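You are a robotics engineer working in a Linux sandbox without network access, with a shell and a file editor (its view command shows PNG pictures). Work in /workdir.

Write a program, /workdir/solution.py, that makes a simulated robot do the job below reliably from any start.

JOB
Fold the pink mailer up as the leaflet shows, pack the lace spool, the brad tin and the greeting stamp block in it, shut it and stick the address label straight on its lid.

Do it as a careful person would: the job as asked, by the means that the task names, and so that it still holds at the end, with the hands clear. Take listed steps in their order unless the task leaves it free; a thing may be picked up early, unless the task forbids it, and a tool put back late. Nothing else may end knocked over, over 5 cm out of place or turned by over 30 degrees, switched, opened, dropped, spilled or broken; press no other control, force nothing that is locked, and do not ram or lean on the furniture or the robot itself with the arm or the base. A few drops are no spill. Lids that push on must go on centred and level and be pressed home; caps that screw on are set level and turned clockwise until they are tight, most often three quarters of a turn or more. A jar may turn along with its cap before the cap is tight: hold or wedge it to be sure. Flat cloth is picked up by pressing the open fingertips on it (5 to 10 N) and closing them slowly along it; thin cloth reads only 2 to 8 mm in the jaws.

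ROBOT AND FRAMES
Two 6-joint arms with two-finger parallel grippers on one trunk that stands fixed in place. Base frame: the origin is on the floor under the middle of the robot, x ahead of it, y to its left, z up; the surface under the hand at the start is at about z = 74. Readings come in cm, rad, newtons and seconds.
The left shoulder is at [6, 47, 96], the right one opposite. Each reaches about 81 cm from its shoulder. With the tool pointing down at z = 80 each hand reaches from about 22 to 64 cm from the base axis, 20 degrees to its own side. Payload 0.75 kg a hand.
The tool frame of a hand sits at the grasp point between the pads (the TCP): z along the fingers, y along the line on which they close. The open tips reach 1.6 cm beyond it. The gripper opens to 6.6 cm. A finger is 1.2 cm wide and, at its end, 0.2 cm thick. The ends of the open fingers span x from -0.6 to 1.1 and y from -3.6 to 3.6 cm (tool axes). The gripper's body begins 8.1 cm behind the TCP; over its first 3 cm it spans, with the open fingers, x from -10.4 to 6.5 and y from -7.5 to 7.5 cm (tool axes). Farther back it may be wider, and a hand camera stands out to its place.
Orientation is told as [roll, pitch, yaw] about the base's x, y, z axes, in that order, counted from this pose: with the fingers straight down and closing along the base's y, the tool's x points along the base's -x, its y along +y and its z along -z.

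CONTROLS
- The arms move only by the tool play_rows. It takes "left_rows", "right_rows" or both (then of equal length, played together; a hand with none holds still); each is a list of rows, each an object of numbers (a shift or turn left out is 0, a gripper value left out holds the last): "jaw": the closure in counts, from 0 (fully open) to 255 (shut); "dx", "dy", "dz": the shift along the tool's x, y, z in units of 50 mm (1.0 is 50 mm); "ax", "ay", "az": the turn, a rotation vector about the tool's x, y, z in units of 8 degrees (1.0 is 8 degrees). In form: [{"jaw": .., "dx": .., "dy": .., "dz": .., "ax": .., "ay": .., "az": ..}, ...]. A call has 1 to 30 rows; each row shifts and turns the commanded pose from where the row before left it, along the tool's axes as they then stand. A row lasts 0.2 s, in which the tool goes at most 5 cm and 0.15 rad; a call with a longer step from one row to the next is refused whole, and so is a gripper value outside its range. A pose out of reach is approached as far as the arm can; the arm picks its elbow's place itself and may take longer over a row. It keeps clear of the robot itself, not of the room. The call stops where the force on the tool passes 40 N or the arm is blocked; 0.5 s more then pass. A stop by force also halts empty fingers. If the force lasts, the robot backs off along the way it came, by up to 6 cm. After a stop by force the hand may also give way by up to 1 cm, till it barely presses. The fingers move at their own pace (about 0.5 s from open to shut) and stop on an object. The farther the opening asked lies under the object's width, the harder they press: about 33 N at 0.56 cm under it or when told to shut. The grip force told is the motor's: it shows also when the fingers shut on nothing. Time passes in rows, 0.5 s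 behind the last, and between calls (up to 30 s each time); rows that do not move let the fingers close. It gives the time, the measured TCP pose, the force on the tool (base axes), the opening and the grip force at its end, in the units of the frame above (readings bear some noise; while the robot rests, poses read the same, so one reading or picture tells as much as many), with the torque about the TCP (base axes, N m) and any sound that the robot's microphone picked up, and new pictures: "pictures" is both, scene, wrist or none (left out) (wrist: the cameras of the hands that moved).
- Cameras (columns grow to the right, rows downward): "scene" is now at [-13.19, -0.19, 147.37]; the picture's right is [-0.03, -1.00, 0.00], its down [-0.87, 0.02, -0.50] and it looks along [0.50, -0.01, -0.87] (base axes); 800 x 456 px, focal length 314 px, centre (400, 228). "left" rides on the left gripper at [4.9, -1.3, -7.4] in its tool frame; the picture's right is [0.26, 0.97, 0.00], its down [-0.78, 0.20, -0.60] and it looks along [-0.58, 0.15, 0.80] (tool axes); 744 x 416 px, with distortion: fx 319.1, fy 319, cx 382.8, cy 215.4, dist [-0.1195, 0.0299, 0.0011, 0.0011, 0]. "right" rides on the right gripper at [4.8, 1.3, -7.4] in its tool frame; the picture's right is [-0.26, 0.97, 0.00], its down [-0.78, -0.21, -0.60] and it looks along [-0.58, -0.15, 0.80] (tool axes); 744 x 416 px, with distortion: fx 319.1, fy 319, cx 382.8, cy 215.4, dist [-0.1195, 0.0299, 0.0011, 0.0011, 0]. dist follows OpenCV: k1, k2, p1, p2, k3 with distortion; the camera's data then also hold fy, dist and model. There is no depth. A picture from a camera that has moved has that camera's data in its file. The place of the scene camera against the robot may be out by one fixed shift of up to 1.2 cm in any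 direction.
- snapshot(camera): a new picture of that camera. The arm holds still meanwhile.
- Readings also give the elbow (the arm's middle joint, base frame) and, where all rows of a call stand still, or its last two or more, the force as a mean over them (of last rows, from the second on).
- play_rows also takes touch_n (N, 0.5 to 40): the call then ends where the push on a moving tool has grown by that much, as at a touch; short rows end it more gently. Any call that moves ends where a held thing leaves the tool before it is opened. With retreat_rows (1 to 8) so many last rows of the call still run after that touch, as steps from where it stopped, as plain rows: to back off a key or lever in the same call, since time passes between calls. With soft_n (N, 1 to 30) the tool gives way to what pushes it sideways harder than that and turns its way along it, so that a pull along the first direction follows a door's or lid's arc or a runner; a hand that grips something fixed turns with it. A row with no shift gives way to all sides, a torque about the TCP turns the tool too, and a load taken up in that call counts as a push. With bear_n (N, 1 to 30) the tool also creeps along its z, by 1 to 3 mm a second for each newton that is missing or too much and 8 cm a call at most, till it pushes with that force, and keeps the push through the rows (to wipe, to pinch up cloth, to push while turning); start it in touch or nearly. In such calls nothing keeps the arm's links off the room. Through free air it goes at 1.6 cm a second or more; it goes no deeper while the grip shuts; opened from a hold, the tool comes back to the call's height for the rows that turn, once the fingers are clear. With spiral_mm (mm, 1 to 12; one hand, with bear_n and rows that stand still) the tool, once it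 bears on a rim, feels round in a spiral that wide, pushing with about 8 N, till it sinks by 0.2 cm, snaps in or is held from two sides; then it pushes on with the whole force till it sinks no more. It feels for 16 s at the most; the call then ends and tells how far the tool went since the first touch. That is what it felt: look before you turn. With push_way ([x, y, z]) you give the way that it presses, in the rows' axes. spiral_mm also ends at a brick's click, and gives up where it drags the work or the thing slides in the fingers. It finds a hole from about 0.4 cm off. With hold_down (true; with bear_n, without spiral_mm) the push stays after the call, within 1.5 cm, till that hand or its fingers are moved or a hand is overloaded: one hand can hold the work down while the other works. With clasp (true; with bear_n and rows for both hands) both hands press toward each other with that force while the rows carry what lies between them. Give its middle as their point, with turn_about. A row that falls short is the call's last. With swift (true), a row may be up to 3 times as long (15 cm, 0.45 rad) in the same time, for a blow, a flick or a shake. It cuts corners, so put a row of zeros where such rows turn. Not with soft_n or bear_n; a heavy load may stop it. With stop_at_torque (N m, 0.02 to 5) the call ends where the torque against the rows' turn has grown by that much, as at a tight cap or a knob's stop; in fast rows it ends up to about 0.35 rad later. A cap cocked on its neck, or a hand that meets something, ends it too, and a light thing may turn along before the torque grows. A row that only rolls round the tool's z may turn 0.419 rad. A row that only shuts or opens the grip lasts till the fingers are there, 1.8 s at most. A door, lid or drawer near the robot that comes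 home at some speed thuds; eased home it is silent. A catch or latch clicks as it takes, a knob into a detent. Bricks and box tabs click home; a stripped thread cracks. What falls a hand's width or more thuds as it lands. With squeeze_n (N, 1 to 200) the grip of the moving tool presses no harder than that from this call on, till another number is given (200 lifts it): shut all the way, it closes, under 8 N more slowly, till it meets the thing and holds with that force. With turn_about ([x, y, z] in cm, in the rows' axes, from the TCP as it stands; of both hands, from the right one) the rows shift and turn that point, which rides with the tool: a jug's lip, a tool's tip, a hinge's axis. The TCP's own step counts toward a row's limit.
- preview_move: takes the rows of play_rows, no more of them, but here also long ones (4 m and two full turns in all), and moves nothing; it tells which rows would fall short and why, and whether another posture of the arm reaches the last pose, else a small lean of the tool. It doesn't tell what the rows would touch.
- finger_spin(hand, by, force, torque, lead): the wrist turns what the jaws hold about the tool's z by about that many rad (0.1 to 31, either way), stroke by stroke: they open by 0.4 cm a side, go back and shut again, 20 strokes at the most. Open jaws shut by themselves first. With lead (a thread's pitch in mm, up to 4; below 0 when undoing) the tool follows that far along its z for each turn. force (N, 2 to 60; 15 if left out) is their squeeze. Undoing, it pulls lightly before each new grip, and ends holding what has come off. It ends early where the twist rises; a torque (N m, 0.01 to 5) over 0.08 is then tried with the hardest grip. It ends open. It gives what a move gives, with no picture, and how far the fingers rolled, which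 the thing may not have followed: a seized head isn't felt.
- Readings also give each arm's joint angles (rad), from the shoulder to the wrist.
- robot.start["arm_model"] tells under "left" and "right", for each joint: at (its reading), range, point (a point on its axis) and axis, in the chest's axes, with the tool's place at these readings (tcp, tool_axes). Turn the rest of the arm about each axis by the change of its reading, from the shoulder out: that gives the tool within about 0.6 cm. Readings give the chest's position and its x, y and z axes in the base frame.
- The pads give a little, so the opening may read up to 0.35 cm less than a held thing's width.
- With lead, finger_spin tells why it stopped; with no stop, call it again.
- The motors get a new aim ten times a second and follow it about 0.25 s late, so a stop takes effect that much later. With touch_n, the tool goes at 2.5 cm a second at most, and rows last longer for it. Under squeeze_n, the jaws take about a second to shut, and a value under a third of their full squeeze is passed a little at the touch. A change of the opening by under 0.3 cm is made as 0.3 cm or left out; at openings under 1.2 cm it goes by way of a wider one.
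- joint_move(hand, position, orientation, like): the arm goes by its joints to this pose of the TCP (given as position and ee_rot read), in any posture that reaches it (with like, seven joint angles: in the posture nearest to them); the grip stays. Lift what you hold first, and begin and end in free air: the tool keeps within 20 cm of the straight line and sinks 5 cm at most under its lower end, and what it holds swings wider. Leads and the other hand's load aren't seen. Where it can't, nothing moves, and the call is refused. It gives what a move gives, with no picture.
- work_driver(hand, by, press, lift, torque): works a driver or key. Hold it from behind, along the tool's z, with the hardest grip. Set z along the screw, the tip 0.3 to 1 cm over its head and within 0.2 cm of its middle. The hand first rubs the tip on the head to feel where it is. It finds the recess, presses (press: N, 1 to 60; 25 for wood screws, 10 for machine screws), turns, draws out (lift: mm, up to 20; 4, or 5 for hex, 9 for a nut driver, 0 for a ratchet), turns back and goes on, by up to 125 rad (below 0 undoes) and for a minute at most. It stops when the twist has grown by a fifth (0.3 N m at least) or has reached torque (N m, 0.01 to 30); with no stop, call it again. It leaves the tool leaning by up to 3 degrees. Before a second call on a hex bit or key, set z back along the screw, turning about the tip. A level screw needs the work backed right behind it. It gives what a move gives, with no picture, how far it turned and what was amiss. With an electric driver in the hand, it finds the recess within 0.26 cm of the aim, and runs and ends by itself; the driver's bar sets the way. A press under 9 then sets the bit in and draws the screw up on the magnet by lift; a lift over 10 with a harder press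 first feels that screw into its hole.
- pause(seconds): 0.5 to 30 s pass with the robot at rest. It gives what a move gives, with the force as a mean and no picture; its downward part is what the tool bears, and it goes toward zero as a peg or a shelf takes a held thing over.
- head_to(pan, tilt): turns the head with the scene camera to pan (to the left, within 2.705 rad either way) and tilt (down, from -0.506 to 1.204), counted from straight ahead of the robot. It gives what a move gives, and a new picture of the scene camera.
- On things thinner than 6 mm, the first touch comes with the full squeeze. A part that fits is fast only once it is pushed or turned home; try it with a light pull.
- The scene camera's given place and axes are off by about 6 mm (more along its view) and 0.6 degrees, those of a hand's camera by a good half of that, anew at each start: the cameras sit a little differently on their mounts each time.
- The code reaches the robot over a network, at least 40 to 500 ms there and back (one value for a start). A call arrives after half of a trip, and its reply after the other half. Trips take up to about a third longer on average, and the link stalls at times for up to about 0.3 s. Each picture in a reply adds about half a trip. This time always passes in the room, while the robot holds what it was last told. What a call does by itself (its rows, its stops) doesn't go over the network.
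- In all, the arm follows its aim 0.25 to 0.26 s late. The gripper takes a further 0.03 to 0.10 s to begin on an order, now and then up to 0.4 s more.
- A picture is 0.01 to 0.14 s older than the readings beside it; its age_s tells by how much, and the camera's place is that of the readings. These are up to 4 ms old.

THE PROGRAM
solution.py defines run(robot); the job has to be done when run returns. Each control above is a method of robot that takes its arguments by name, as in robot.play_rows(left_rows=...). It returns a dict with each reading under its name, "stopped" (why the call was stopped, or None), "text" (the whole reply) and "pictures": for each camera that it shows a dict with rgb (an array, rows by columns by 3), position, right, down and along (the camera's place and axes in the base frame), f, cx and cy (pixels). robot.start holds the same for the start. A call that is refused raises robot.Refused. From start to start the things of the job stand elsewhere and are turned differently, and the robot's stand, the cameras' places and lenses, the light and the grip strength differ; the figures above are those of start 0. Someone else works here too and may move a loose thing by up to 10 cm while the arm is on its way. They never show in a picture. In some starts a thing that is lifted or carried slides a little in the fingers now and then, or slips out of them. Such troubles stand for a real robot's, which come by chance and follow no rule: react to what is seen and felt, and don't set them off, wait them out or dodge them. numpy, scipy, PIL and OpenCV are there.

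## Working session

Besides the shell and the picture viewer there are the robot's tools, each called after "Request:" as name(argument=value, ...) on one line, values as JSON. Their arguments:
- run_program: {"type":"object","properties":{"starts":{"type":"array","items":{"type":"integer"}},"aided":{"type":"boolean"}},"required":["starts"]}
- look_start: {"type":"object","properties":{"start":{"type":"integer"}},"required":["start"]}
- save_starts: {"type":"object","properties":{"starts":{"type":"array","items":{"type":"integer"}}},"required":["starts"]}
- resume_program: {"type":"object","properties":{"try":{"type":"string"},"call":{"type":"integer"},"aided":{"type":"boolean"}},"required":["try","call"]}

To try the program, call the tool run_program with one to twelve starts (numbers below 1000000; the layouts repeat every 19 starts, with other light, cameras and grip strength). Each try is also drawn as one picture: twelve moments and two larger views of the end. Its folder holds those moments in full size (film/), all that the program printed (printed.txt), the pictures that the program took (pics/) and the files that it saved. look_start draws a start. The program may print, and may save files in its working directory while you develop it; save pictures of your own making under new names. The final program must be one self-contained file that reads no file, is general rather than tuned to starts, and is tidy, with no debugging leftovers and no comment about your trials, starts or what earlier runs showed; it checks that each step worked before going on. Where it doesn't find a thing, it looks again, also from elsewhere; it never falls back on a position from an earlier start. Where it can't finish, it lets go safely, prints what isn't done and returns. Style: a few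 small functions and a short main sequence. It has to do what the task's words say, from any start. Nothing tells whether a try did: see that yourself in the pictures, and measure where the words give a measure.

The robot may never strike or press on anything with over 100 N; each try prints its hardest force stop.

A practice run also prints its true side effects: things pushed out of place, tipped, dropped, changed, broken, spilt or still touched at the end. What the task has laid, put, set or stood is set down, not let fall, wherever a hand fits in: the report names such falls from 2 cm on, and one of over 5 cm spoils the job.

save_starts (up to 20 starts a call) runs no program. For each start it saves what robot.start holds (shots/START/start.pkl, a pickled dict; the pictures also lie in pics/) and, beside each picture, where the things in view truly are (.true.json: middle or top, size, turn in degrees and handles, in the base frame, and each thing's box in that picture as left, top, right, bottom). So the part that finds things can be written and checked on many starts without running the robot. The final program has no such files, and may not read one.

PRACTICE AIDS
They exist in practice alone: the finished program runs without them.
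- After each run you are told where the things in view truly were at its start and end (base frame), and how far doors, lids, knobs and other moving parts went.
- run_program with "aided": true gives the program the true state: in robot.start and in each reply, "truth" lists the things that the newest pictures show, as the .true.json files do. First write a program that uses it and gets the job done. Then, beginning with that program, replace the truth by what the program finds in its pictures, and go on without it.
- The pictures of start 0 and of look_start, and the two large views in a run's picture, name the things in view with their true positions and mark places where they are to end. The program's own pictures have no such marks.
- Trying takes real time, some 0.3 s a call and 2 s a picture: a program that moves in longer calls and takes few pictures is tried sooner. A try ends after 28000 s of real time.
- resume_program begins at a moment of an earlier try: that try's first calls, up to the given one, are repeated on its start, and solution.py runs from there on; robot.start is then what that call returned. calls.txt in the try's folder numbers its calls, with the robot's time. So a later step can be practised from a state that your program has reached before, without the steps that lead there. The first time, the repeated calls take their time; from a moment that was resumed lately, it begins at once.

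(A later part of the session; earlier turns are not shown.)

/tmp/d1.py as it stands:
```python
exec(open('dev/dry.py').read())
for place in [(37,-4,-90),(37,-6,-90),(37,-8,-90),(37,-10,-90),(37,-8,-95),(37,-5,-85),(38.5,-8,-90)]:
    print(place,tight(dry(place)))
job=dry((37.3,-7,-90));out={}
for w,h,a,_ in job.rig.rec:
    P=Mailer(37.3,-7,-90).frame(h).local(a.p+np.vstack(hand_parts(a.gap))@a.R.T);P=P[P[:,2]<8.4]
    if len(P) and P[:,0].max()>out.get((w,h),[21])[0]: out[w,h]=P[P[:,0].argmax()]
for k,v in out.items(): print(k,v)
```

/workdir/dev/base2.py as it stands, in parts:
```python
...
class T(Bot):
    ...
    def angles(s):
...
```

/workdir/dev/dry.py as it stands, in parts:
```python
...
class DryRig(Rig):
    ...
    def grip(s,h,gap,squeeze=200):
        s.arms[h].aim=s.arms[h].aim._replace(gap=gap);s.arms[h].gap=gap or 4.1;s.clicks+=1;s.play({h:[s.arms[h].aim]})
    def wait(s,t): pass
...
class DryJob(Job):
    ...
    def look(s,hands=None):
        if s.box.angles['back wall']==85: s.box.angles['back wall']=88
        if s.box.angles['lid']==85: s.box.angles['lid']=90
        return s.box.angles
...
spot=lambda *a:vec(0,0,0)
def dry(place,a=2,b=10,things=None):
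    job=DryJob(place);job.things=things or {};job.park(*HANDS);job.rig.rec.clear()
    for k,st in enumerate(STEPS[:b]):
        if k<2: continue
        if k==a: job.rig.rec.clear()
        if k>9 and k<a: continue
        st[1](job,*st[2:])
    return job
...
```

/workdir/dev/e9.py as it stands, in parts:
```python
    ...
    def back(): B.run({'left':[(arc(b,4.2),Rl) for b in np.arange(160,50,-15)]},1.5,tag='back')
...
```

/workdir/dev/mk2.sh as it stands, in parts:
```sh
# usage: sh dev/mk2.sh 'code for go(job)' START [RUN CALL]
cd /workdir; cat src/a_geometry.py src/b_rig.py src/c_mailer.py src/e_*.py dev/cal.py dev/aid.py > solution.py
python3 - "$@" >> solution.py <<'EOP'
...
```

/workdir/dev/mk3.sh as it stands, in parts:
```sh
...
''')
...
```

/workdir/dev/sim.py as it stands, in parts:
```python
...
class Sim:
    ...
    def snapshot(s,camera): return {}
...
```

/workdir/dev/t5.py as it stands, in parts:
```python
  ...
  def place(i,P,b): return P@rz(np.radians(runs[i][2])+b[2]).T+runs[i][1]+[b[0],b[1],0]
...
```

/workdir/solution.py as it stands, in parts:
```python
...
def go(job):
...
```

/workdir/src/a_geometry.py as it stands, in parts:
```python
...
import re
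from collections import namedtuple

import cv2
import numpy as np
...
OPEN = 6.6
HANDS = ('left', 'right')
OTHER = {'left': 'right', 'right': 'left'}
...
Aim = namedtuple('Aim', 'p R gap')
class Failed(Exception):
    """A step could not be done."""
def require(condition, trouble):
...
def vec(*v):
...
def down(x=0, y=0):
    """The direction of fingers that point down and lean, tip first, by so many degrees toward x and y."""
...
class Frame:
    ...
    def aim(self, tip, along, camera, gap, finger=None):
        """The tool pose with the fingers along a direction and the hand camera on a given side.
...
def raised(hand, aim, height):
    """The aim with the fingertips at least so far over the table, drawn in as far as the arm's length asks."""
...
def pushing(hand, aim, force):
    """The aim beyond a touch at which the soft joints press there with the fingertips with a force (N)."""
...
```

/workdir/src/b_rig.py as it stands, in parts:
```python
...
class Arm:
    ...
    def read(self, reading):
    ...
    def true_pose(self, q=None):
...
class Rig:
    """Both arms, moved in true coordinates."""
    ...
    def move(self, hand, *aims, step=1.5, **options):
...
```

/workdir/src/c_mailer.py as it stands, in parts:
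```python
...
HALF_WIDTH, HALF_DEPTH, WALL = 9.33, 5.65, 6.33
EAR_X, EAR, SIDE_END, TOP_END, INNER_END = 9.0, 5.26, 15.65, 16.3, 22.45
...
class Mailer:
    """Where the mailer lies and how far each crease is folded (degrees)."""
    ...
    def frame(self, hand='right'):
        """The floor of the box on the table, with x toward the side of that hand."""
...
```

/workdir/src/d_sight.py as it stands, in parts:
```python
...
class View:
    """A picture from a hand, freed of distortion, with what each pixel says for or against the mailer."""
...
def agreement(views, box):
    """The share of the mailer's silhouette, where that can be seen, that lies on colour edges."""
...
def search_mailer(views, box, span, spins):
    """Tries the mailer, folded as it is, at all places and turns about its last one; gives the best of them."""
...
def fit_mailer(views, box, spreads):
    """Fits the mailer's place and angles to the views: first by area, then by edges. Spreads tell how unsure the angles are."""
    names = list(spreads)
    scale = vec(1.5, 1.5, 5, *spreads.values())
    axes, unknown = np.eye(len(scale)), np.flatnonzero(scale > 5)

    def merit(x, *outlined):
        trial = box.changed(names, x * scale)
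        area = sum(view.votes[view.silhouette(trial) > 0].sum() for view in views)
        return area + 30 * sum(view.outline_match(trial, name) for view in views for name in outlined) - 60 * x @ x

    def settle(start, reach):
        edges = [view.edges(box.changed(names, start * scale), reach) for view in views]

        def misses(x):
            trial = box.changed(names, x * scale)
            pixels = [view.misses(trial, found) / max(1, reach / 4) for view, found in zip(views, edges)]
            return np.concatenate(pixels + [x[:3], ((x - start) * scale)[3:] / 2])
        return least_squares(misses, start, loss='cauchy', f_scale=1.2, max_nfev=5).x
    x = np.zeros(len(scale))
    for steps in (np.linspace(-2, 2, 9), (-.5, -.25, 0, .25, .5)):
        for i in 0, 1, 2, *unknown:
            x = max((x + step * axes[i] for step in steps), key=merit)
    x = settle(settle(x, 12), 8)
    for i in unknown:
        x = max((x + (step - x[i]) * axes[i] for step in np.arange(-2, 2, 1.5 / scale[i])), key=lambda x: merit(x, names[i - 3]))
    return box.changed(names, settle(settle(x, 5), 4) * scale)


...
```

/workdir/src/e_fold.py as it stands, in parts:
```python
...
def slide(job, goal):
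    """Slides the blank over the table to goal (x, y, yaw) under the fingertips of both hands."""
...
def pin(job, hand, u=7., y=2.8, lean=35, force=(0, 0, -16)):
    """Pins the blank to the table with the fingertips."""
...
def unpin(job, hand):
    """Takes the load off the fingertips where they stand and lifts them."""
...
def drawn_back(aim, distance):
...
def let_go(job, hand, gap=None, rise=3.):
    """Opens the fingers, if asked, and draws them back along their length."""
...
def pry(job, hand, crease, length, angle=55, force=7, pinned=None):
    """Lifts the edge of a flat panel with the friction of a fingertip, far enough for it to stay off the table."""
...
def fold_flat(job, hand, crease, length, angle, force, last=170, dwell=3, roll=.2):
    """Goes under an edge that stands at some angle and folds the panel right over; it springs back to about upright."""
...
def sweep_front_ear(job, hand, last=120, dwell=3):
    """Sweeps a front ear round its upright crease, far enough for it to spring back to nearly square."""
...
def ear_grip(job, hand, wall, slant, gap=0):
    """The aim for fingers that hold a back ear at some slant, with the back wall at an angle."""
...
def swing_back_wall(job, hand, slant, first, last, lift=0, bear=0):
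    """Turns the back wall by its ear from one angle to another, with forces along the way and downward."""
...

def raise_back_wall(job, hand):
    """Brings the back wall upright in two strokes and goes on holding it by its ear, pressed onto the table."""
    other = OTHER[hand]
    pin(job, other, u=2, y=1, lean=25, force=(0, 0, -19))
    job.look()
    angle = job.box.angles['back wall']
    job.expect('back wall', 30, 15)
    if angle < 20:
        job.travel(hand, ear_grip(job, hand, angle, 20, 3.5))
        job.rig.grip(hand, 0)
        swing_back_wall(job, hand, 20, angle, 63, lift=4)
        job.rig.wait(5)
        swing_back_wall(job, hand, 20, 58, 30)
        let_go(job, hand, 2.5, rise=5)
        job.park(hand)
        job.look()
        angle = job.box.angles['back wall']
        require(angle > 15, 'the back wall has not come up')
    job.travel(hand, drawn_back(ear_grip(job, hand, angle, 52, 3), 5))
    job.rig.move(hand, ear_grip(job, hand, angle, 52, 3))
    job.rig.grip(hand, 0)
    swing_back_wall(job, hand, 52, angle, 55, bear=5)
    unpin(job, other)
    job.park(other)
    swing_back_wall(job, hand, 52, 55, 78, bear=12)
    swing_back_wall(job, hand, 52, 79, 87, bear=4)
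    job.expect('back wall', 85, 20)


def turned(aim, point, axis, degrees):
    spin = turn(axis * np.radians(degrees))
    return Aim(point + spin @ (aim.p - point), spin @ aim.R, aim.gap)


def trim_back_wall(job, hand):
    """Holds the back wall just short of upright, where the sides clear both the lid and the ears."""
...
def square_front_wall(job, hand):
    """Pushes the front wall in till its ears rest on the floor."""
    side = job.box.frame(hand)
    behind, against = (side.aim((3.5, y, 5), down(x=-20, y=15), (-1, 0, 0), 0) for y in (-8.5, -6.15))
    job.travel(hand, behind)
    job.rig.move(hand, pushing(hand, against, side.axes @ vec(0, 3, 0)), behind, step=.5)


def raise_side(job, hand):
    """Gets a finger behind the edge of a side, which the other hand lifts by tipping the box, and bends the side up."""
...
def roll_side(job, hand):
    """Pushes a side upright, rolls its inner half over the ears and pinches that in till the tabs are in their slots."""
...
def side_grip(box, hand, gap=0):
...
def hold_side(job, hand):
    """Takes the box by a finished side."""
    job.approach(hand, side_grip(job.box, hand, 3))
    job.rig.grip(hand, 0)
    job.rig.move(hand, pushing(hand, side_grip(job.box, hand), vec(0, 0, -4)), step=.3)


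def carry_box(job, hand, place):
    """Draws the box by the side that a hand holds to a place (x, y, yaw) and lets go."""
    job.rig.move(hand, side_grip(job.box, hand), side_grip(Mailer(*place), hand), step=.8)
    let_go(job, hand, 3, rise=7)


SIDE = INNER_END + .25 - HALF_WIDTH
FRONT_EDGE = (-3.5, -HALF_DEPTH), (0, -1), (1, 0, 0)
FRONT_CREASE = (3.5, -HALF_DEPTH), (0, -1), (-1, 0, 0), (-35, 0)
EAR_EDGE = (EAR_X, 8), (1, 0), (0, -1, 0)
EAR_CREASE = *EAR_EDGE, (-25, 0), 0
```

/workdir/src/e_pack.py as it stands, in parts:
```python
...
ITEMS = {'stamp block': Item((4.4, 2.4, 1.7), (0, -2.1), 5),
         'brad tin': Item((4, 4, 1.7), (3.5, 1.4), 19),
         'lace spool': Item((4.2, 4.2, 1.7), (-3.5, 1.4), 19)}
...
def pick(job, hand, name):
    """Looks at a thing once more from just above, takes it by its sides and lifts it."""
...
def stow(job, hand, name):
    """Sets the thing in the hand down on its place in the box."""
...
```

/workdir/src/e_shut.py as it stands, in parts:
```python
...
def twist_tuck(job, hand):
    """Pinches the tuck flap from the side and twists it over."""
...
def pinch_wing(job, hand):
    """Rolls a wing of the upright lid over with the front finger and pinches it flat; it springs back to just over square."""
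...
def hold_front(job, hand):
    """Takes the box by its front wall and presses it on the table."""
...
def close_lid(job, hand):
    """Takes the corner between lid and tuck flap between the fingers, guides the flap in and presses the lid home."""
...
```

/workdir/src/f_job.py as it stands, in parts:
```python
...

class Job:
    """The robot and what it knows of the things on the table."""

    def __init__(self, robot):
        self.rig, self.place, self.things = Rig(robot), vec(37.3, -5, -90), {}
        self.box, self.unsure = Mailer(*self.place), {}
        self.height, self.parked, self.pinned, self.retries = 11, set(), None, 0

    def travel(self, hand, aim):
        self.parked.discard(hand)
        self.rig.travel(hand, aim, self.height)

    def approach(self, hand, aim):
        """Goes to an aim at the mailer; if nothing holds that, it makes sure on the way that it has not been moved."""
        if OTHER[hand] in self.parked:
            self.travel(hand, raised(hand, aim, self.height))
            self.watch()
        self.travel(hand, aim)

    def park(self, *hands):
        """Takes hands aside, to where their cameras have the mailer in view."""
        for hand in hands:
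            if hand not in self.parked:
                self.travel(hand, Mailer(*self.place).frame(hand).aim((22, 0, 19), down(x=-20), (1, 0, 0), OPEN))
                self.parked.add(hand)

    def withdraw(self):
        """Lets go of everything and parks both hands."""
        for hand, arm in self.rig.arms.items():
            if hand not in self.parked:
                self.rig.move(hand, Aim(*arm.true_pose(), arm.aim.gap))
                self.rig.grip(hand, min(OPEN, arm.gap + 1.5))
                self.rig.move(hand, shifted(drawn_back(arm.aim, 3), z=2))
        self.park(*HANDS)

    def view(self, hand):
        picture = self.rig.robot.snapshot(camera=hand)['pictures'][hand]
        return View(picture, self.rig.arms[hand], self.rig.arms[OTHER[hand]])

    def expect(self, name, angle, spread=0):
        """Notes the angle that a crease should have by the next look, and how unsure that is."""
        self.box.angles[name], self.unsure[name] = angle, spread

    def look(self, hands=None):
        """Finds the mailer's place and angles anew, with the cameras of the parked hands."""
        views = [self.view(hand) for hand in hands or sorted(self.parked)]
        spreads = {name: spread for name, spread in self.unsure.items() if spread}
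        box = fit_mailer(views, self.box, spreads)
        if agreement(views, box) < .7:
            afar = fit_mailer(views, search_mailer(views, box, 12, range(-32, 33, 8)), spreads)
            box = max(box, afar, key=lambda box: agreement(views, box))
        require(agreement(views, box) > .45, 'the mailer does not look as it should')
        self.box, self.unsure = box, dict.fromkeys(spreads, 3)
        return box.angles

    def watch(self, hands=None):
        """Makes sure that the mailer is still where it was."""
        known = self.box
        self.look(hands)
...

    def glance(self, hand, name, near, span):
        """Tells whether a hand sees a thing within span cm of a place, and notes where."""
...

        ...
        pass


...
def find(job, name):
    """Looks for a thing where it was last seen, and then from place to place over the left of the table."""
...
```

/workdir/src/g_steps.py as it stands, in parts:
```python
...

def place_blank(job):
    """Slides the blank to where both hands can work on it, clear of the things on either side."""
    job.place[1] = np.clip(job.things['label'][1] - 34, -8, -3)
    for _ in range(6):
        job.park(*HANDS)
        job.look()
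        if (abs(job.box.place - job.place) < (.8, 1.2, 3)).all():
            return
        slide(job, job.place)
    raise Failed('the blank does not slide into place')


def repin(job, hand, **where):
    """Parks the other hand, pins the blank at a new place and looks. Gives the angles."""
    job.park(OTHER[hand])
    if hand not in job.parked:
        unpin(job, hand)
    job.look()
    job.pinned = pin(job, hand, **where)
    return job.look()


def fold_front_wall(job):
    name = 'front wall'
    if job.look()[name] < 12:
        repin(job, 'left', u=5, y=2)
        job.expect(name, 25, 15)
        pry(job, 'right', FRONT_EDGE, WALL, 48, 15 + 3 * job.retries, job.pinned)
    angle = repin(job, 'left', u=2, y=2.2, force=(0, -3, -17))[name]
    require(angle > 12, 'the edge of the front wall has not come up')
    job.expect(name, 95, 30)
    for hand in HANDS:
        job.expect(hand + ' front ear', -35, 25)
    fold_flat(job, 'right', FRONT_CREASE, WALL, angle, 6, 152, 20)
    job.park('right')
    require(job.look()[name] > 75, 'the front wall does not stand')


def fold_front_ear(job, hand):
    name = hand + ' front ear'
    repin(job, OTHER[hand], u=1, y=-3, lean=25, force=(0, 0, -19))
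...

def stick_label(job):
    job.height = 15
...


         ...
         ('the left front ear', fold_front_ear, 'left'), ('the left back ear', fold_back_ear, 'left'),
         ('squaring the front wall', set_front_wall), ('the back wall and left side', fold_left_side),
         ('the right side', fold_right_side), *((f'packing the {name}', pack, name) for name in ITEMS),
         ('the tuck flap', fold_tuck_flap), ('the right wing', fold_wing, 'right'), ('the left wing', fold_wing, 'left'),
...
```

```bash
cd /workdir && python3 - <<'E'
def sub(p,*pairs):
    s=open(p).read()
    for a,b in pairs:
        assert a in s,(p,a)
        s=s.replace(a,b)
    open(p,'w').write(s)
sub('src/a_geometry.py',("from collections import namedtuple\n","from collections import namedtuple\nfrom contextlib import contextmanager\n"))
sub('src/d_sight.py',("np.arange(-2, 2, 1.5 / scale[i])","np.arange(-3, 3, 1.5 / scale[i])"))
sub('src/e_fold.py',("EAR_EDGE = (EAR_X, 8), (1, 0), (0, -1, 0)\nEAR_CREASE = *EAR_EDGE, (-25, 0), 0","EAR_EDGE = (EAR_X, 7.6), (1, 0), (0, -1, 0), (0, 5)\nEAR_CREASE = (EAR_X, 8), (1, 0), (0, -1, 0), (-25, 0), 0"))
s=open('src/e_fold.py').read()
a=s.index('def raise_back_wall');b=s.index('def turned(')
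s=s[:a]+'''def crease_back_wall(job, hand):
    """Lifts the back wall by its ear as far as the hand can follow, and eases it back."""
    first = job.box.angles['back wall']
    job.travel(hand, ear_grip(job, hand, first, 20, 3.5))
    job.rig.grip(hand, 0)
    swing_back_wall(job, hand, 20, first, 63, lift=4)
    job.rig.wait(5)
    swing_back_wall(job, hand, 20, 58, 30)
    let_go(job, hand, 2.5, rise=5)


def raise_back_wall(job, hand):
    """Brings the creased back wall upright and goes on holding it by its ear, pressed onto the table."""
    first, other = job.box.angles['back wall'], OTHER[hand]
    job.travel(hand, drawn_back(ear_grip(job, hand, first, 52, 3), 5))
    job.rig.move(hand, ear_grip(job, hand, first, 52, 3))
    require(job.rig.grip(hand, 0) > .1, 'the fingers missed the ear')
    swing_back_wall(job, hand, 52, first, 55, bear=5)
    unpin(job, other)
    job.park(other)
    swing_back_wall(job, hand, 52, 55, 78, bear=12)
    swing_back_wall(job, hand, 52, 79, 87, bear=4)


'''+s[b:]
s=s.replace('''    job.rig.move(hand, pushing(hand, side_grip(job.box, hand), vec(0, 0, -4)), step=.3)


def carry_box(job, hand, place):
    """Draws the box by the side that a hand holds to a place (x, y, yaw) and lets go."""
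    job.rig.move(hand, side_grip(job.box, hand), side_grip(Mailer(*place), hand), step=.8)
    let_go(job, hand, 3, rise=7)
''','''    job.rig.move(hand, pushing(hand, side_grip(job.box, hand), vec(0, 0, -4)), step=.3)


def draw_box(job, hand):
    """Draws the box, by the side that a hand holds, to its working place."""
    job.rig.move(hand, side_grip(job.box, hand), side_grip(Mailer(*job.place), hand), step=.8)
    job.box.place = job.place.copy()
    job.rig.move(hand, pushing(hand, side_grip(job.box, hand), vec(0, 0, -4)), step=.3)
''')
open('src/e_fold.py','w').write(s)

s=open('src/f_job.py').read()
a=s.index('class Job');b=s.index('    def glance')
s=s[:a]+'''class Job:
    """The robot and what it knows of the things on the table."""

    def __init__(self, robot):
        self.rig, self.place, self.things = Rig(robot), vec(37.1, -6, -90), {}
        self.box, self.unsure = Mailer(*self.place), {}
        self.height, self.retries = 11, 0
        self.parked, self.holding, self.moved_last = set(), {}, 'left'

    def travel(self, hand, aim):
        self.parked.discard(hand)
        self.moved_last = hand
        self.rig.travel(hand, aim, self.height)

    def approach(self, hand, aim):
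        """Goes to an aim at the mailer; if nothing holds that, it makes sure on the way that it has not been moved."""
        if OTHER[hand] in self.parked:
            self.travel(hand, raised(hand, aim, self.height))
            self.watch()
        self.travel(hand, aim)

    def lookout(self, hand, y=0, z=19):
        gap = 0 if hand in self.holding else OPEN
        self.travel(hand, Mailer(*self.place).frame(hand).aim((22, y, z), down(x=-20), (1, 0, 0), gap))
        self.parked.add(hand)

    def park(self, *hands):
        """Takes hands aside, to where their cameras have the mailer in view."""
        for hand in hands:
            if hand not in self.parked:
                self.lookout(hand)

    def release(self, hand, rise=6):
        """Opens the fingers a little where they are, draws them back and parks the hand."""
        arm = self.rig.arms[hand]
        self.holding.pop(hand, None)
        if hand not in self.parked:
            self.rig.move(hand, Aim(*arm.true_pose(), arm.aim.gap), step=.5)
            self.rig.grip(hand, min(OPEN, arm.gap + (1 if arm.gap > 1 else 2.5)))
            self.rig.move(hand, raised(hand, drawn_back(arm.aim, rise), 0))
            self.park(hand)

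    def withdraw(self):
        """Takes away the hands that hold nothing, the working one first."""
        for hand in self.moved_last, OTHER[self.moved_last]:
            if hand not in self.holding:
                self.release(hand)

    def view(self, hand):
        picture = self.rig.robot.snapshot(camera=hand)['pictures'][hand]
        return View(picture, self.rig.arms[hand], self.rig.arms[OTHER[hand]])

    def expect(self, angle, spread, *names):
        """Notes the angle that some creases should have by the next look, and how unsure that is."""
        for name in names:
            self.box.angles[name], self.unsure[name] = angle, spread

    @contextmanager
    def folding(self, name, angle, spread):
        """Frames work on a crease: however that ends, the next look measures the crease anew."""
        try:
            yield
        finally:
            self.expect(angle, spread, name)

    def look(self, hands=None):
        """Finds the mailer's place and angles anew, with the cameras of the parked hands. Gives the angles."""
        spreads = {name: spread for name, spread in self.unsure.items() if spread}
        for elsewhere in (None, (-6, 25), (5, 25)):
            for hand in sorted(self.parked) if elsewhere else ():
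                self.lookout(hand, *elsewhere)
            views = [self.view(hand) for hand in hands or sorted(self.parked)]
            box = fit_mailer(views, self.box, spreads)
            if agreement(views, box) < .7:
                afar = fit_mailer(views, search_mailer(views, box, 12, range(-32, 33, 8)), spreads)
                box = max(box, afar, key=lambda box: agreement(views, box))
            if agreement(views, box) > .5:
                self.box, self.unsure = box, dict.fromkeys(spreads, 3)
                return box.angles
        raise Failed('the mailer does not look as it should')

    def watch(self, hands=None):
        """Makes sure that the mailer is still where it was."""
        known = self.box
        self.look(hands)
        require((abs(self.box.place - known.place) < (.8, .8, 4)).all(), 'the mailer has been moved')
        self.box = known

    def in_place(self, leeway=1.):
        return (abs(self.box.place - self.place) < leeway * vec(.9, 1, 3.5)).all()

'''+s[b:]
open('src/f_job.py','w').write(s)

s=open('src/g_steps.py').read()
a=s.index('def place_blank');b=s.index('def stick_label')
s=s[:a]+'''def place_blank(job):
    """Slides the blank to where both hands can work on it, clear of the things on either side."""
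    job.place[1] = np.clip(job.things['label'][1] - 34.5, -7.7, -5.8)
    for _ in range(6):
        job.park(*HANDS)
        job.look()
        if job.in_place(.8):
            return
        slide(job, job.place)
    raise Failed('the blank does not slide into place')


def repin(job, hand, **where):
    """Parks the other hand and pins the blank at a new spot, after sliding it back if it has strayed. Gives the pinning aim."""
    job.park(OTHER[hand])
    if hand not in job.parked:
        unpin(job, hand)
    job.look()
    if not job.in_place(1.2):
        place_blank(job)
    touch = pin(job, hand, **where)
    job.look()
    return touch


def check(job, hand, name, least):
    """Takes the working hand away and sees that a crease keeps some angle."""
    job.park(hand)
    require(job.look()[name] > least, f'the {name} does not stay up')


def fold_front_wall(job):
    name = 'front wall'
    if job.look()[name] < 12:
        touch = repin(job, 'left', u=5, y=2)
        with job.folding(name, 25, 15):
            pry(job, 'right', FRONT_EDGE, WALL, 48, 15 + 2 * job.retries, touch)
        check(job, 'right', name, 12)
    repin(job, 'left', u=2, y=2.2, force=(0, -3, -17))
    with job.folding(name, 95, 30), job.folding('left front ear', -35, 20), job.folding('right front ear', -35, 20):
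        fold_flat(job, 'right', FRONT_CREASE, WALL, job.box.angles[name], 6 + job.retries, 152, 20)
    check(job, 'right', name, 75)


def fold_front_ear(job, hand):
    name = hand + ' front ear'
    repin(job, OTHER[hand], u=1, y=-3, lean=25, force=(0, 0, -19))
    with job.folding(name, 80, 40), job.folding('front wall', 85, 8):
        sweep_front_ear(job, hand)
    check(job, hand, name, 65)


def fold_back_ear(job, hand):
    name = hand + ' back ear'
    repin(job, OTHER[hand], u=1.5, y=8, lean=25)
    if job.box.angles[name] < 12:
        with job.folding(name, 25, 15):
            pry(job, hand, EAR_EDGE, EAR, 55, 7 + 2 * job.retries)
        check(job, hand, name, 12)
    with job.folding(name, 87, 30):
        fold_flat(job, hand, EAR_CREASE, EAR, job.box.angles[name], 3 + job.retries, 150, roll=-.1)
    check(job, hand, name, 65)


def set_front_wall(job):
    repin(job, 'right', u=1.5, y=8, lean=25)
    with job.folding('front wall', 90, 6):
        square_front_wall(job, 'left')
    check(job, 'left', 'front wall', 84)
    unpin(job, 'right')
    job.park('right')


def fold_back_wall(job):
    name, job.height = 'back wall', 15
    if 'right' not in job.holding:
        repin(job, 'left', u=2, y=1, lean=25, force=(0, 0, -19))
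        if job.box.angles[name] < 20:
            with job.folding(name, 30, 15):
                crease_back_wall(job, 'right')
            check(job, 'right', name, 15)
        with job.folding(name, 85, 20):
            raise_back_wall(job, 'right')
        if job.look()[name] > 70:
            job.holding['right'] = name
    require(job.holding, 'the back wall has slipped from the fingers')
    trim_back_wall(job, 'right')


def fold_side(job, hand, steady):
    """Raises a side and rolls it over the ears, while the other hand holds the box."""
    outer, top, inner = (f'{hand} {part}' for part in ('outer wall', 'wall top', 'inner wall'))
    steady()
    if job.box.angles[outer] < 25:
        with job.folding(outer, 42, 18):
            raise_side(job, hand)
        check(job, hand, outer, 25)
        steady()
    with job.folding(outer, 60, 20), job.folding(top, 30, 20), job.folding(inner, 30, 20):
        require(roll_side(job, hand), f'the tabs of the {hand} side have not clicked in')
    job.expect(90, 0, outer, top, inner, hand + ' front ear', hand + ' back ear', 'front wall')
    job.expect(90, 2, 'back wall')
    job.park(hand)
    job.look()


def fold_left_side(job):
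    fold_side(job, 'left', lambda: trim_back_wall(job, 'right'))


def fold_right_side(job):
    if 'left' not in job.holding:
        job.look()
        hold_side(job, 'left')
        job.holding['left'] = 'side'
    job.release('right', 7)
    job.look()
    if not job.in_place(1.5):
        draw_box(job, 'left')
    fold_side(job, 'right', job.look)


def place_box(job, leeway=2.):
    """Brings the folded box midway between the arms if it is not there, and parks both hands."""
    job.place = vec(38.5, 0, -90)
    for _ in range(4):
        job.park('right')
        job.look()
        if job.in_place(leeway):
            return
        if 'left' not in job.holding:
            hold_side(job, 'left')
        draw_box(job, 'left')
        job.release('left', 7)
        job.lookout('right')
    raise Failed('the box does not come into place')


def pack(job, name):
    job.height = 13
    place_box(job)
    for other in ITEMS:
        if other == name or other not in job.things:
            find(job, other)
    pick(job, 'left', name)
    stow(job, 'left', name)


def fold_tuck_flap(job):
    job.height = 15
    job.park(*HANDS)
    place_box(job)
    hold_front(job, 'left')
    job.look()
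    job.height = 22
    with job.folding('tuck flap', 55, 25):
        twist_tuck(job, 'right')
    check(job, 'right', 'tuck flap', 35)


def fold_wing(job, hand):
    name, other = hand + ' lid wing', OTHER[hand]
    job.look()
    if other in job.parked:
        hold_front(job, other)
        job.look()
    with job.folding(name, 100, 40):
        pinch_wing(job, hand)
    let_go(job, hand, rise=6)
    job.release(other)
    check(job, hand, name, 88)


def shut_lid(job):
    job.look()
    with job.folding('lid', 80, 30), job.folding('tuck flap', 75, 15):
        close_lid(job, 'right')
    job.park('right')
    require(job.look()['lid'] > 85, 'the lid does not stay shut')
    job.expect(90, 0, 'tuck flap', 'left lid wing', 'right lid wing')


'''+s[b:]
s=s.replace("""('squaring the front wall', set_front_wall), ('the back wall and left side', fold_left_side),
         ('the right side', fold_right_side), *((f'packing the {name}', pack, name) for name in ITEMS),""","""('squaring the front wall', set_front_wall), ('the back wall', fold_back_wall), ('the left side', fold_left_side),
         ('the right side', fold_right_side), *((f'packing the {name}', pack, name) for name in ITEMS),""")
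open('src/g_steps.py','w').write(s)
E
sed -i 's/^def dry(place,a=2,b=10/def dry(place,a=2,b=11/; s/if k>9 and k<a/if k>10 and k<a/; s/s.clicks+=1;s.play({h:\[s.arms\[h\].aim\]})/s.clicks+=1;s.play({h:[s.arms[h].aim]});return s.arms[h].gap/' dev/dry.py; sed -i "s/if s.box.angles\['lid'\]==85/if s.box.angles['lid']==80/" dev/dry.py; python3 /tmp/d1.py | head -7
```

```text
(37, -4, -90) fold_back_wall.raise_back_wall:r 1.4cm;
(37, -6, -90) 
(37, -8, -90) 
(37, -10, -90) repin.pin:l j1:5; fold_back_ear.pry:l 0.4cm j1:0;
(37, -8, -95) fold_back_ear.pry:l 1.0cm j1:4;
(37, -5, -85) park.lookout:l j5:2; set_front_wall.square_front_wall:l j5:1; fold_back_wall.crease_back_wall:r 1.4cm j1:5; crease_back_wall.grip:r 1.4cm j1:5; crease_back_wall.swing_back_wall:r 1.4cm j1:5; fold_back_wall.raise_back_wall:r 0.5cm j1:6;
(38.5, -8, -90) fold_back_ear.pry:l 1.0cm j1:4;
```

```bash
cd /workdir && python3 - <<'E'
def sub(p,*pairs):
    s=open(p).read()
    for a,b in pairs:
        assert a in s,(p,a)
        s=s.replace(a,b)
    open(p,'w').write(s)
sub('src/e_fold.py',("down(x=-20, y=15), (-1, 0, 0), 0)","down(x=-20, y=15), (-1, -.3, 0), 0)"))
sub('src/g_steps.py',("if job.in_place(leeway):\n            return\n        if 'left'","if job.in_place(leeway) and not job.holding:\n            return\n        if 'left'"))
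E
cat > dev/sub.py <<'E'
def sub(p,*pairs):
    s=open('/workdir/src/'+p).read()
    for a,b in pairs:
        assert a in s,(p,a)
        s=s.replace(a,b)
    open('/workdir/src/'+p,'w').write(s)
def cut(p,a,b,new):
    s=open('/workdir/src/'+p).read();i=s.index(a);j=s.index(b,i) if b else len(s)
    open('/workdir/src/'+p,'w').write(s[:i]+new+s[j:])
E
python3 /tmp/d1.py | sed -n 6p | cut -c1-100; sh dev/mk3.sh 'steps(job)'
```

```text
(37, -5, -85) fold_back_wall.crease_back_wall:r 1.4cm j1:5; crease_back_wall.grip:r 1.4cm j1:5; crea
```

Request:
run_program(starts=[1,3,4,5], aided=true)

```text
start 1: the program ran to its end; ended at 1269 s after 535 calls; force stops 4, the hardest at 65 N; side effects: none; picture: runs/080_start1/film.png
truly, at the start (base frame, cm): pink mailer middle [33.2, -6.1, 74.1], turned -127.0 degrees; lace spool middle [30.2, 33.8, 75.3], turned 86.0 degrees; pink mailer inside top [33.5, -6.4, 74.3], turned -127.0 degrees; brad tin middle [29.5, 24.4, 75.3], turned -94.0 degrees; greeting stamp block middle [34.8, 28.7, 75.3], turned -94.0 degrees; address label middle [41.7, 28.2, 82.0], turned -94.0 degrees; pink mailer front wall middle [26.2, -0.8, 74.1], turned to 0.0 degrees (shut 90.0, open 0.0); pink mailer left outer wall middle [40.8, 3.8, 74.1], turned to -0.0 degrees (shut 90.0, open 0.0); pink mailer back wall middle [40.2, -11.5, 74.1], turned to -0.0 degrees (shut 90.0, open 0.0); pink mailer left front ear middle [33.3, 8.3, 74.1], turned to -0.0 degrees (shut 90.0, open 0.0); pink mailer left wall top middle [42.9, 6.6, 74.1], turned to 0.0 degrees (shut 90.0, open 0.0); pink mailer left back ear middle [47.1, -2.3, 74.1], turned to 0.0 degrees (shut 90.0, open 0.0); pink mailer left inner wall middle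 [45.0, 9.3, 74.1], turned to 0.0 degrees (shut 90.0, open 0.0); pink mailer right outer wall middle [25.6, -16.1, 74.1], turned to -0.0 degrees (shut 90.0, open 0.0); pink mailer right back ear middle [33.1, -20.5, 74.1], turned to 0.0 degrees (shut 90.0, open 0.0); pink mailer lid middle [47.0, -16.7, 74.1], turned to -0.0 degrees (shut 90.0, open 0.0)
truly, at the end (base frame, cm): address label middle [36.1, -1.1, 80.4], turned -90.0 degrees; pink mailer left wall top middle [36.2, 9.8, 80.5], turned to 80.4 degrees (shut 90.0, open 0.0); label feeder middle [45.7, 27.9, 78.2], turned -94.0 degrees; pink mailer right wall top middle [35.8, -8.3, 80.5], turned to 89.5 degrees (shut 90.0, open 0.0); pink mailer left outer wall middle [36.2, 10.1, 77.3], turned to 89.6 degrees (shut 90.0, open 0.0); brown project board middle [39.6, 28.4, 74.2], turned -94.0 degrees; pink mailer left inner wall middle [36.2, 9.4, 77.5], turned to 98.9 degrees (shut 90.0, open 0.0); pink mailer left lid wing middle [36.3, 8.4, 78.0], turned to 102.9 degrees (shut 90.0, open 0.0); pink mailer right outer wall middle [35.8, -8.6, 77.3], turned to 89.6 degrees (shut 90.0, open 0.0); pink mailer right inner wall middle [35.8, -7.9, 77.4], turned to 89.9 degrees (shut 90.0, open 0.0); pink mailer right lid wing middle [36.0, -6.9, 77.9], turned to 102.9 degrees (shut 90.0, open 0.0); pink t-shirt middle [45.8, -40.4, 77.3], its own corners (two of the hem, then the upper outer ends) [[43.4, -43.3, 74.1], [44.4, -37.4, 74.1], [42.8, -31.5, 74.1], [50.4, -45.0, 74.1]], the middle of its top edge [47.2, -37.7, 80.0], 19% lying open; pink mailer lid middle [36.1, 0.8, 80.2], turned to 91.5 degrees (shut 90.0, open 0.0); pink mailer back wall middle [41.6, 0.6, 77.3], turned to 90.9 degrees (shut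 90.0, open 0.0); brick chimney middle [45.5, 41.5, 75.7], turned -82.0 degrees; pink mailer front wall middle [30.3, 0.9, 77.3], turned to 89.4 degrees (shut 90.0, open 0.0)
truly, parts that move: pink mailer front wall turns from 90 (shut) to 0 (open) degrees: 0 at the start, 0 to 142.7 on the way, 89.4 at the end; pink mailer left outer wall turns from 90 (shut) to 0 (open) degrees: -0 at the start, -0 to 90.4 on the way, 89.6 at the end; pink mailer back wall turns from 90 (shut) to 0 (open) degrees: -0 at the start, -0 to 90.9 on the way, 90.9 at the end; pink mailer left front ear turns from 90 (shut) to 0 (open) degrees: -0 at the start, -17.7 to 146.3 on the way, 89.5 at the end; pink mailer left wall top turns from 90 (shut) to 0 (open) degrees: 0 at the start, 0 to 92.1 on the way, 80.4 at the end; pink mailer left back ear turns from 90 (shut) to 0 (open) degrees: 0 at the start, 0 to 154.5 on the way, 89.5 at the end; pink mailer left inner wall turns from 90 (shut) to 0 (open) degrees: 0 at the start, 0 to 110.5 on the way, 98.9 at the end; pink mailer right outer wall turns from 90 (shut) to 0 (open) degrees: -0 at the start, -0 to 90.3 on the way, 89.6 at the end

start 3: the program ran to its end; ended at 760 s after 352 calls; force stops 6, the hardest at 45 N; side effects: swap box right back ear is still touched; picture: runs/080_start3/film.png
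truly, at the start (base frame, cm): pink mailer middle [31.2, -2.5, 74.1], turned -92.0 degrees; lace spool middle [29.0, 38.9, 75.3], turned 93.0 degrees; pink mailer inside top [31.6, -2.5, 74.3], turned -92.0 degrees; brad tin middle [29.5, 29.5, 75.3], turned -87.0 degrees; greeting stamp block middle [34.2, 34.5, 75.3], turned -87.0 degrees; address label middle [41.0, 34.8, 82.0], turned -87.0 degrees; pink mailer front wall middle [22.4, -2.2, 74.1], turned to 0.0 degrees (shut 90.0, open 0.0); pink mailer left outer wall middle [31.6, 10.0, 74.1], turned to -0.0 degrees (shut 90.0, open 0.0); pink mailer left front ear middle [22.9, 9.3, 74.1], turned to -0.0 degrees (shut 90.0, open 0.0); pink mailer left wall top middle [31.7, 13.5, 74.1], turned to 0.0 degrees (shut 90.0, open 0.0); pink mailer back wall middle [40.0, -2.7, 74.1], turned to -0.0 degrees (shut 90.0, open 0.0); pink mailer left back ear middle [40.2, 8.8, 74.1], turned to 0.0 degrees (shut 90.0, open 0.0); pink mailer left inner wall middle [31.8, 16.9, 74.1], turned to 0.0 degrees (shut 90.0, open 0.0); pink mailer right front ear middle [22.2, -13.7, 74.1], turned to -0.0 degrees (shut 90.0, open 0.0); pink mailer right outer wall middle [30.9, -15.0, 74.1], turned to -0.0 degrees (shut 90.0, open 0.0); pink mailer right back ear middle [39.6, -14.2, 74.1], turned to 0.0 degrees (shut 90.0, open 0.0)
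truly, at the end (base frame, cm): pink mailer middle [44.4, -3.1, 74.1], turned -120.0 degrees; lace spool middle [29.0, 38.9, 75.3], turned 93.0 degrees; pink mailer inside top [44.7, -3.3, 74.3], turned -120.0 degrees; brad tin middle [29.5, 29.5, 75.3], turned -87.0 degrees; greeting stamp block middle [34.2, 34.5, 75.3], turned -87.0 degrees; address label middle [41.0, 34.8, 82.0], turned -87.0 degrees; pink mailer right back ear middle [42.2, -13.7, 77.2], turned to 61.1 degrees (shut 90.0, open 0.0); pink mailer right outer wall middle [38.0, -13.9, 74.2], turned to 0.1 degrees (shut 90.0, open 0.0); pink mailer right front ear middle [36.1, -9.2, 77.7], turned to 80.2 degrees (shut 90.0, open 0.0); pink mailer right wall top middle [36.3, -16.9, 74.2], turned to 0.8 degrees (shut 90.0, open 0.0); pink mailer right lid wing middle [44.0, -15.1, 86.0], turned to 0.1 degrees (shut 90.0, open 0.0); pink mailer right inner wall middle [34.5, -19.9, 74.3], turned to 0.8 degrees (shut 90.0, open 0.0); pink mailer back wall middle [49.3, -6.0, 77.3], turned to 89.6 degrees (shut 90.0, open 0.0); pink mailer front wall middle [38.8, 0.1, 77.2], turned to 75.3 degrees (shut 90.0, open 0.0); pink mailer lid middle [49.3, -6.0, 85.9], turned to 0.2 degrees (shut 90.0, open 0.0); pink mailer tuck flap middle [49.3, -6.0, 94.2], turned to 0.1 degrees (shut 90.0, open 0.0)
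truly, parts that move: pink mailer front wall turns from 90 (shut) to 0 (open) degrees: 0 at the start, 0 to 139.9 on the way, 75.3 at the end; pink mailer left outer wall turns from 90 (shut) to 0 (open) degrees: -0 at the start, -0 to 90.4 on the way, 85.9 at the end; pink mailer left front ear turns from 90 (shut) to 0 (open) degrees: -0 at the start, -10.4 to 142.7 on the way, 88.1 at the end; pink mailer left wall top turns from 90 (shut) to 0 (open) degrees: 0 at the start, 0 to 74.5 on the way, 30.7 at the end; pink mailer back wall turns from 90 (shut) to 0 (open) degrees: -0 at the start, -0 to 89.6 on the way, 89.6 at the end; pink mailer left back ear turns from 90 (shut) to 0 (open) degrees: 0 at the start, 0 to 154.1 on the way, 89.4 at the end; pink mailer left inner wall turns from 90 (shut) to 0 (open) degrees: 0 at the start, 0 to 114.7 on the way, 93.9 at the end; pink mailer right front ear turns from 90 (shut) to 0 (open) degrees: -0 at the start, -10.4 to 143.4 on the way, 80.2 at the end
the left side: the tabs of the left side have not clicked in
the left side: the tabs of the left side have not clicked in
the left side: a place is out of the left arm's reach
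the left side: a place is out of the left arm's reach
NOT DONE the left side

start 4: the program ran to its end; ended at 1826 s after 787 calls; force stops 8, the hardest at 61 N; side effects: none; picture: runs/080_start4/film.png
truly, at the start (base frame, cm): pink mailer middle [31.7, -9.6, 74.1], turned -78.0 degrees; lace spool middle [23.6, 29.9, 75.3], turned 92.0 degrees; pink mailer inside top [32.1, -9.5, 74.3], turned -78.0 degrees; brad tin middle [23.9, 20.5, 75.3], turned -88.0 degrees; greeting stamp block middle [28.7, 25.4, 75.3], turned -88.0 degrees; address label middle [35.6, 25.6, 82.0], turned -88.0 degrees; label feeder middle [39.6, 25.8, 78.2], turned -88.0 degrees; brick chimney middle [40.5, 36.5, 75.7], turned -82.0 degrees; little street lamp middle [47.0, 38.0, 77.8], turned 90.0 degrees; brown project board middle [33.5, 25.6, 74.2], turned -88.0 degrees; little shop counter middle [41.0, 44.5, 75.7], turned -85.0 degrees; pink mailer left outer wall middle [29.2, 2.7, 74.1], turned to -0.0 degrees (shut 90.0, open 0.0); little rose pot middle [47.5, 45.8, 75.6], turned 90.0 degrees; pink mailer left front ear middle [20.9, -0.1, 74.1], turned to -0.0 degrees (shut 90.0, open 0.0); pink mailer front wall middle [23.1, -11.3, 74.1], turned to 0.0 degrees (shut 90.0, open 0.0); pink mailer left wall top middle [28.4, 6.1, 74.1], turned to 0.0 degrees (shut 90.0, open 0.0)
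truly, at the end (base frame, cm): pink mailer middle [37.0, 0.3, 74.1], turned -91.0 degrees; address label middle [35.6, 25.7, 82.0], turned -88.0 degrees; label feeder middle [39.6, 25.8, 78.2], turned -88.0 degrees; pink mailer left wall top middle [37.1, 9.3, 80.5], turned to 87.7 degrees (shut 90.0, open 0.0); pink mailer right wall top middle [36.8, -8.7, 80.5], turned to 84.8 degrees (shut 90.0, open 0.0); brown project board middle [33.5, 25.6, 74.2], turned -88.0 degrees; pink mailer left outer wall middle [37.1, 9.7, 77.3], turned to 89.6 degrees (shut 90.0, open 0.0); pink mailer right outer wall middle [36.8, -9.0, 77.3], turned to 89.6 degrees (shut 90.0, open 0.0); pink mailer left inner wall middle [37.1, 9.0, 77.4], turned to 91.7 degrees (shut 90.0, open 0.0); pink mailer left lid wing middle [37.2, 8.0, 78.0], turned to 103.0 degrees (shut 90.0, open 0.0); pink mailer right inner wall middle [36.8, -8.3, 77.4], turned to 94.6 degrees (shut 90.0, open 0.0); pink mailer right lid wing middle [36.9, -7.4, 77.9], turned to 102.9 degrees (shut 90.0, open 0.0); brick chimney middle [40.5, 36.5, 75.7], turned -82.0 degrees; little street lamp middle [47.0, 38.0, 77.8], turned 90.0 degrees; pink mailer lid middle [37.0, 0.3, 80.2], turned to 91.3 degrees (shut 90.0, open 0.0); pink mailer back wall middle [42.6, 0.2, 77.3], turned to 91.1 degrees (shut 90.0, open 0.0)
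truly, parts that move: pink mailer left outer wall turns from 90 (shut) to 0 (open) degrees: -0 at the start, -0 to 90.3 on the way, 89.6 at the end; pink mailer left front ear turns from 90 (shut) to 0 (open) degrees: -0 at the start, -27.9 to 147.1 on the way, 89.5 at the end; pink mailer front wall turns from 90 (shut) to 0 (open) degrees: 0 at the start, 0 to 146.4 on the way, 89.3 at the end; pink mailer left wall top turns from 90 (shut) to 0 (open) degrees: 0 at the start, -0.1 to 98.1 on the way, 87.7 at the end; pink mailer left inner wall turns from 90 (shut) to 0 (open) degrees: 0 at the start, 0 to 110.6 on the way, 91.7 at the end; pink mailer left back ear turns from 90 (shut) to 0 (open) degrees: 0 at the start, 0 to 152.6 on the way, 89.5 at the end; pink mailer left lid wing turns from 90 (shut) to 0 (open) degrees: 0 at the start, 0 to 172 on the way, 103 at the end; pink mailer right inner wall turns from 90 (shut) to 0 (open) degrees: 0 at the start, 0 to 109.3 on the way, 94.6 at the end
sliding it into place: the blank does not slide into place
the front wall: the front wall does not stay up
the front wall: the front wall does not stay up
the front wall: the front wall does not stay up
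the label: the left arm was stopped on its way
the label: the left arm was stopped on its way
the label: the left arm was stopped on its way
the label: the left arm was stopped on its way
NOT DONE the label

start 5: the program ran to its end; ended at 1737 s after 752 calls; force stops 9, the hardest at 61 N; side effects: none; picture: runs/080_start5/film.png
truly, at the start (base frame, cm): pink mailer middle [28.7, -3.7, 74.1], turned -118.0 degrees; lace spool middle [31.9, 34.3, 75.3], turned 80.0 degrees; pink mailer inside top [29.1, -3.9, 74.3], turned -118.0 degrees; brad tin middle [30.2, 25.0, 75.3], turned -100.0 degrees; greeting stamp block middle [36.0, 28.8, 75.3], turned -100.0 degrees; address label middle [42.7, 27.6, 82.0], turned -100.0 degrees; pink mailer left front ear middle [26.6, 10.5, 74.1], turned to -0.0 degrees (shut 90.0, open 0.0); pink mailer left outer wall middle [34.7, 7.3, 74.1], turned to -0.0 degrees (shut 90.0, open 0.0); pink mailer front wall middle [21.0, 0.5, 74.1], turned to 0.0 degrees (shut 90.0, open 0.0); pink mailer left wall top middle [36.3, 10.3, 74.1], turned to 0.0 degrees (shut 90.0, open 0.0); pink mailer left back ear middle [41.8, 2.3, 74.1], turned to 0.0 degrees (shut 90.0, open 0.0); pink mailer left inner wall middle [38.0, 13.4, 74.1], turned to 0.0 degrees (shut 90.0, open 0.0); pink mailer back wall middle [36.5, -7.9, 74.1], turned to -0.0 degrees (shut 90.0, open 0.0); brick chimney middle [45.5, 41.5, 75.7], turned -82.0 degrees; label feeder middle [46.7, 26.9, 78.2], turned -100.0 degrees; pink mailer right outer wall middle [22.8, -14.7, 74.1], turned to -0.0 degrees (shut 90.0, open 0.0)
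truly, at the end (base frame, cm): address label middle [37.0, -1.1, 80.4], turned -89.0 degrees; label feeder middle [46.8, 26.9, 78.2], turned -100.0 degrees; pink mailer left wall top middle [36.5, 9.7, 80.5], turned to 83.6 degrees (shut 90.0, open 0.0); pink mailer right wall top middle [36.6, -8.3, 80.5], turned to 87.9 degrees (shut 90.0, open 0.0); brown project board middle [40.8, 27.9, 74.2], turned -100.0 degrees; pink mailer left outer wall middle [36.5, 10.1, 77.3], turned to 89.6 degrees (shut 90.0, open 0.0); pink mailer right outer wall middle [36.6, -8.7, 77.3], turned to 89.6 degrees (shut 90.0, open 0.0); pink mailer left inner wall middle [36.5, 9.3, 77.4], turned to 95.7 degrees (shut 90.0, open 0.0); pink mailer left lid wing middle [36.6, 8.4, 78.0], turned to 102.9 degrees (shut 90.0, open 0.0); pink mailer right inner wall middle [36.6, -7.9, 77.4], turned to 91.4 degrees (shut 90.0, open 0.0); pink mailer right lid wing middle [36.7, -7.0, 77.9], turned to 102.9 degrees (shut 90.0, open 0.0); pink t-shirt middle [45.8, -40.4, 77.3], its own corners (two of the hem, then the upper outer ends) [[43.4, -43.3, 74.1], [44.5, -37.4, 74.1], [43.0, -31.5, 74.1], [50.4, -45.0, 74.1]], the middle of its top edge [47.2, -37.7, 80.0], 19% lying open; pink mailer lid middle [36.6, 0.7, 80.2], turned to 91.5 degrees (shut 90.0, open 0.0); brick chimney middle [45.5, 41.5, 75.7], turned -82.0 degrees; pink mailer back wall middle [42.1, 0.7, 77.3], turned to 90.9 degrees (shut 90.0, open 0.0); pink mailer front wall middle [30.9, 0.7, 77.3], turned to 89.4 degrees (shut 90.0, open 0.0)
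truly, parts that move: pink mailer left front ear turns from 90 (shut) to 0 (open) degrees: -0 at the start, -46.5 to 147.9 on the way, 89.5 at the end; pink mailer left outer wall turns from 90 (shut) to 0 (open) degrees: -0 at the start, -0 to 90.4 on the way, 89.6 at the end; pink mailer front wall turns from 90 (shut) to 0 (open) degrees: 0 at the start, 0 to 151.4 on the way, 89.4 at the end; pink mailer left wall top turns from 90 (shut) to 0 (open) degrees: 0 at the start, -0.1 to 98.2 on the way, 83.6 at the end; pink mailer left back ear turns from 90 (shut) to 0 (open) degrees: 0 at the start, -0.1 to 152.9 on the way, 89.5 at the end; pink mailer left inner wall turns from 90 (shut) to 0 (open) degrees: 0 at the start, 0 to 107.8 on the way, 95.7 at the end; pink mailer back wall turns from 90 (shut) to 0 (open) degrees: -0 at the start, -0 to 90.9 on the way, 90.9 at the end; pink mailer right outer wall turns from 90 (shut) to 0 (open) degrees: -0 at the start, -0 to 90.4 on the way, 89.6 at the end
sliding it into place: the blank does not slide into place
the front wall: the front wall does not stay up
the front wall: the front wall does not stay up
```

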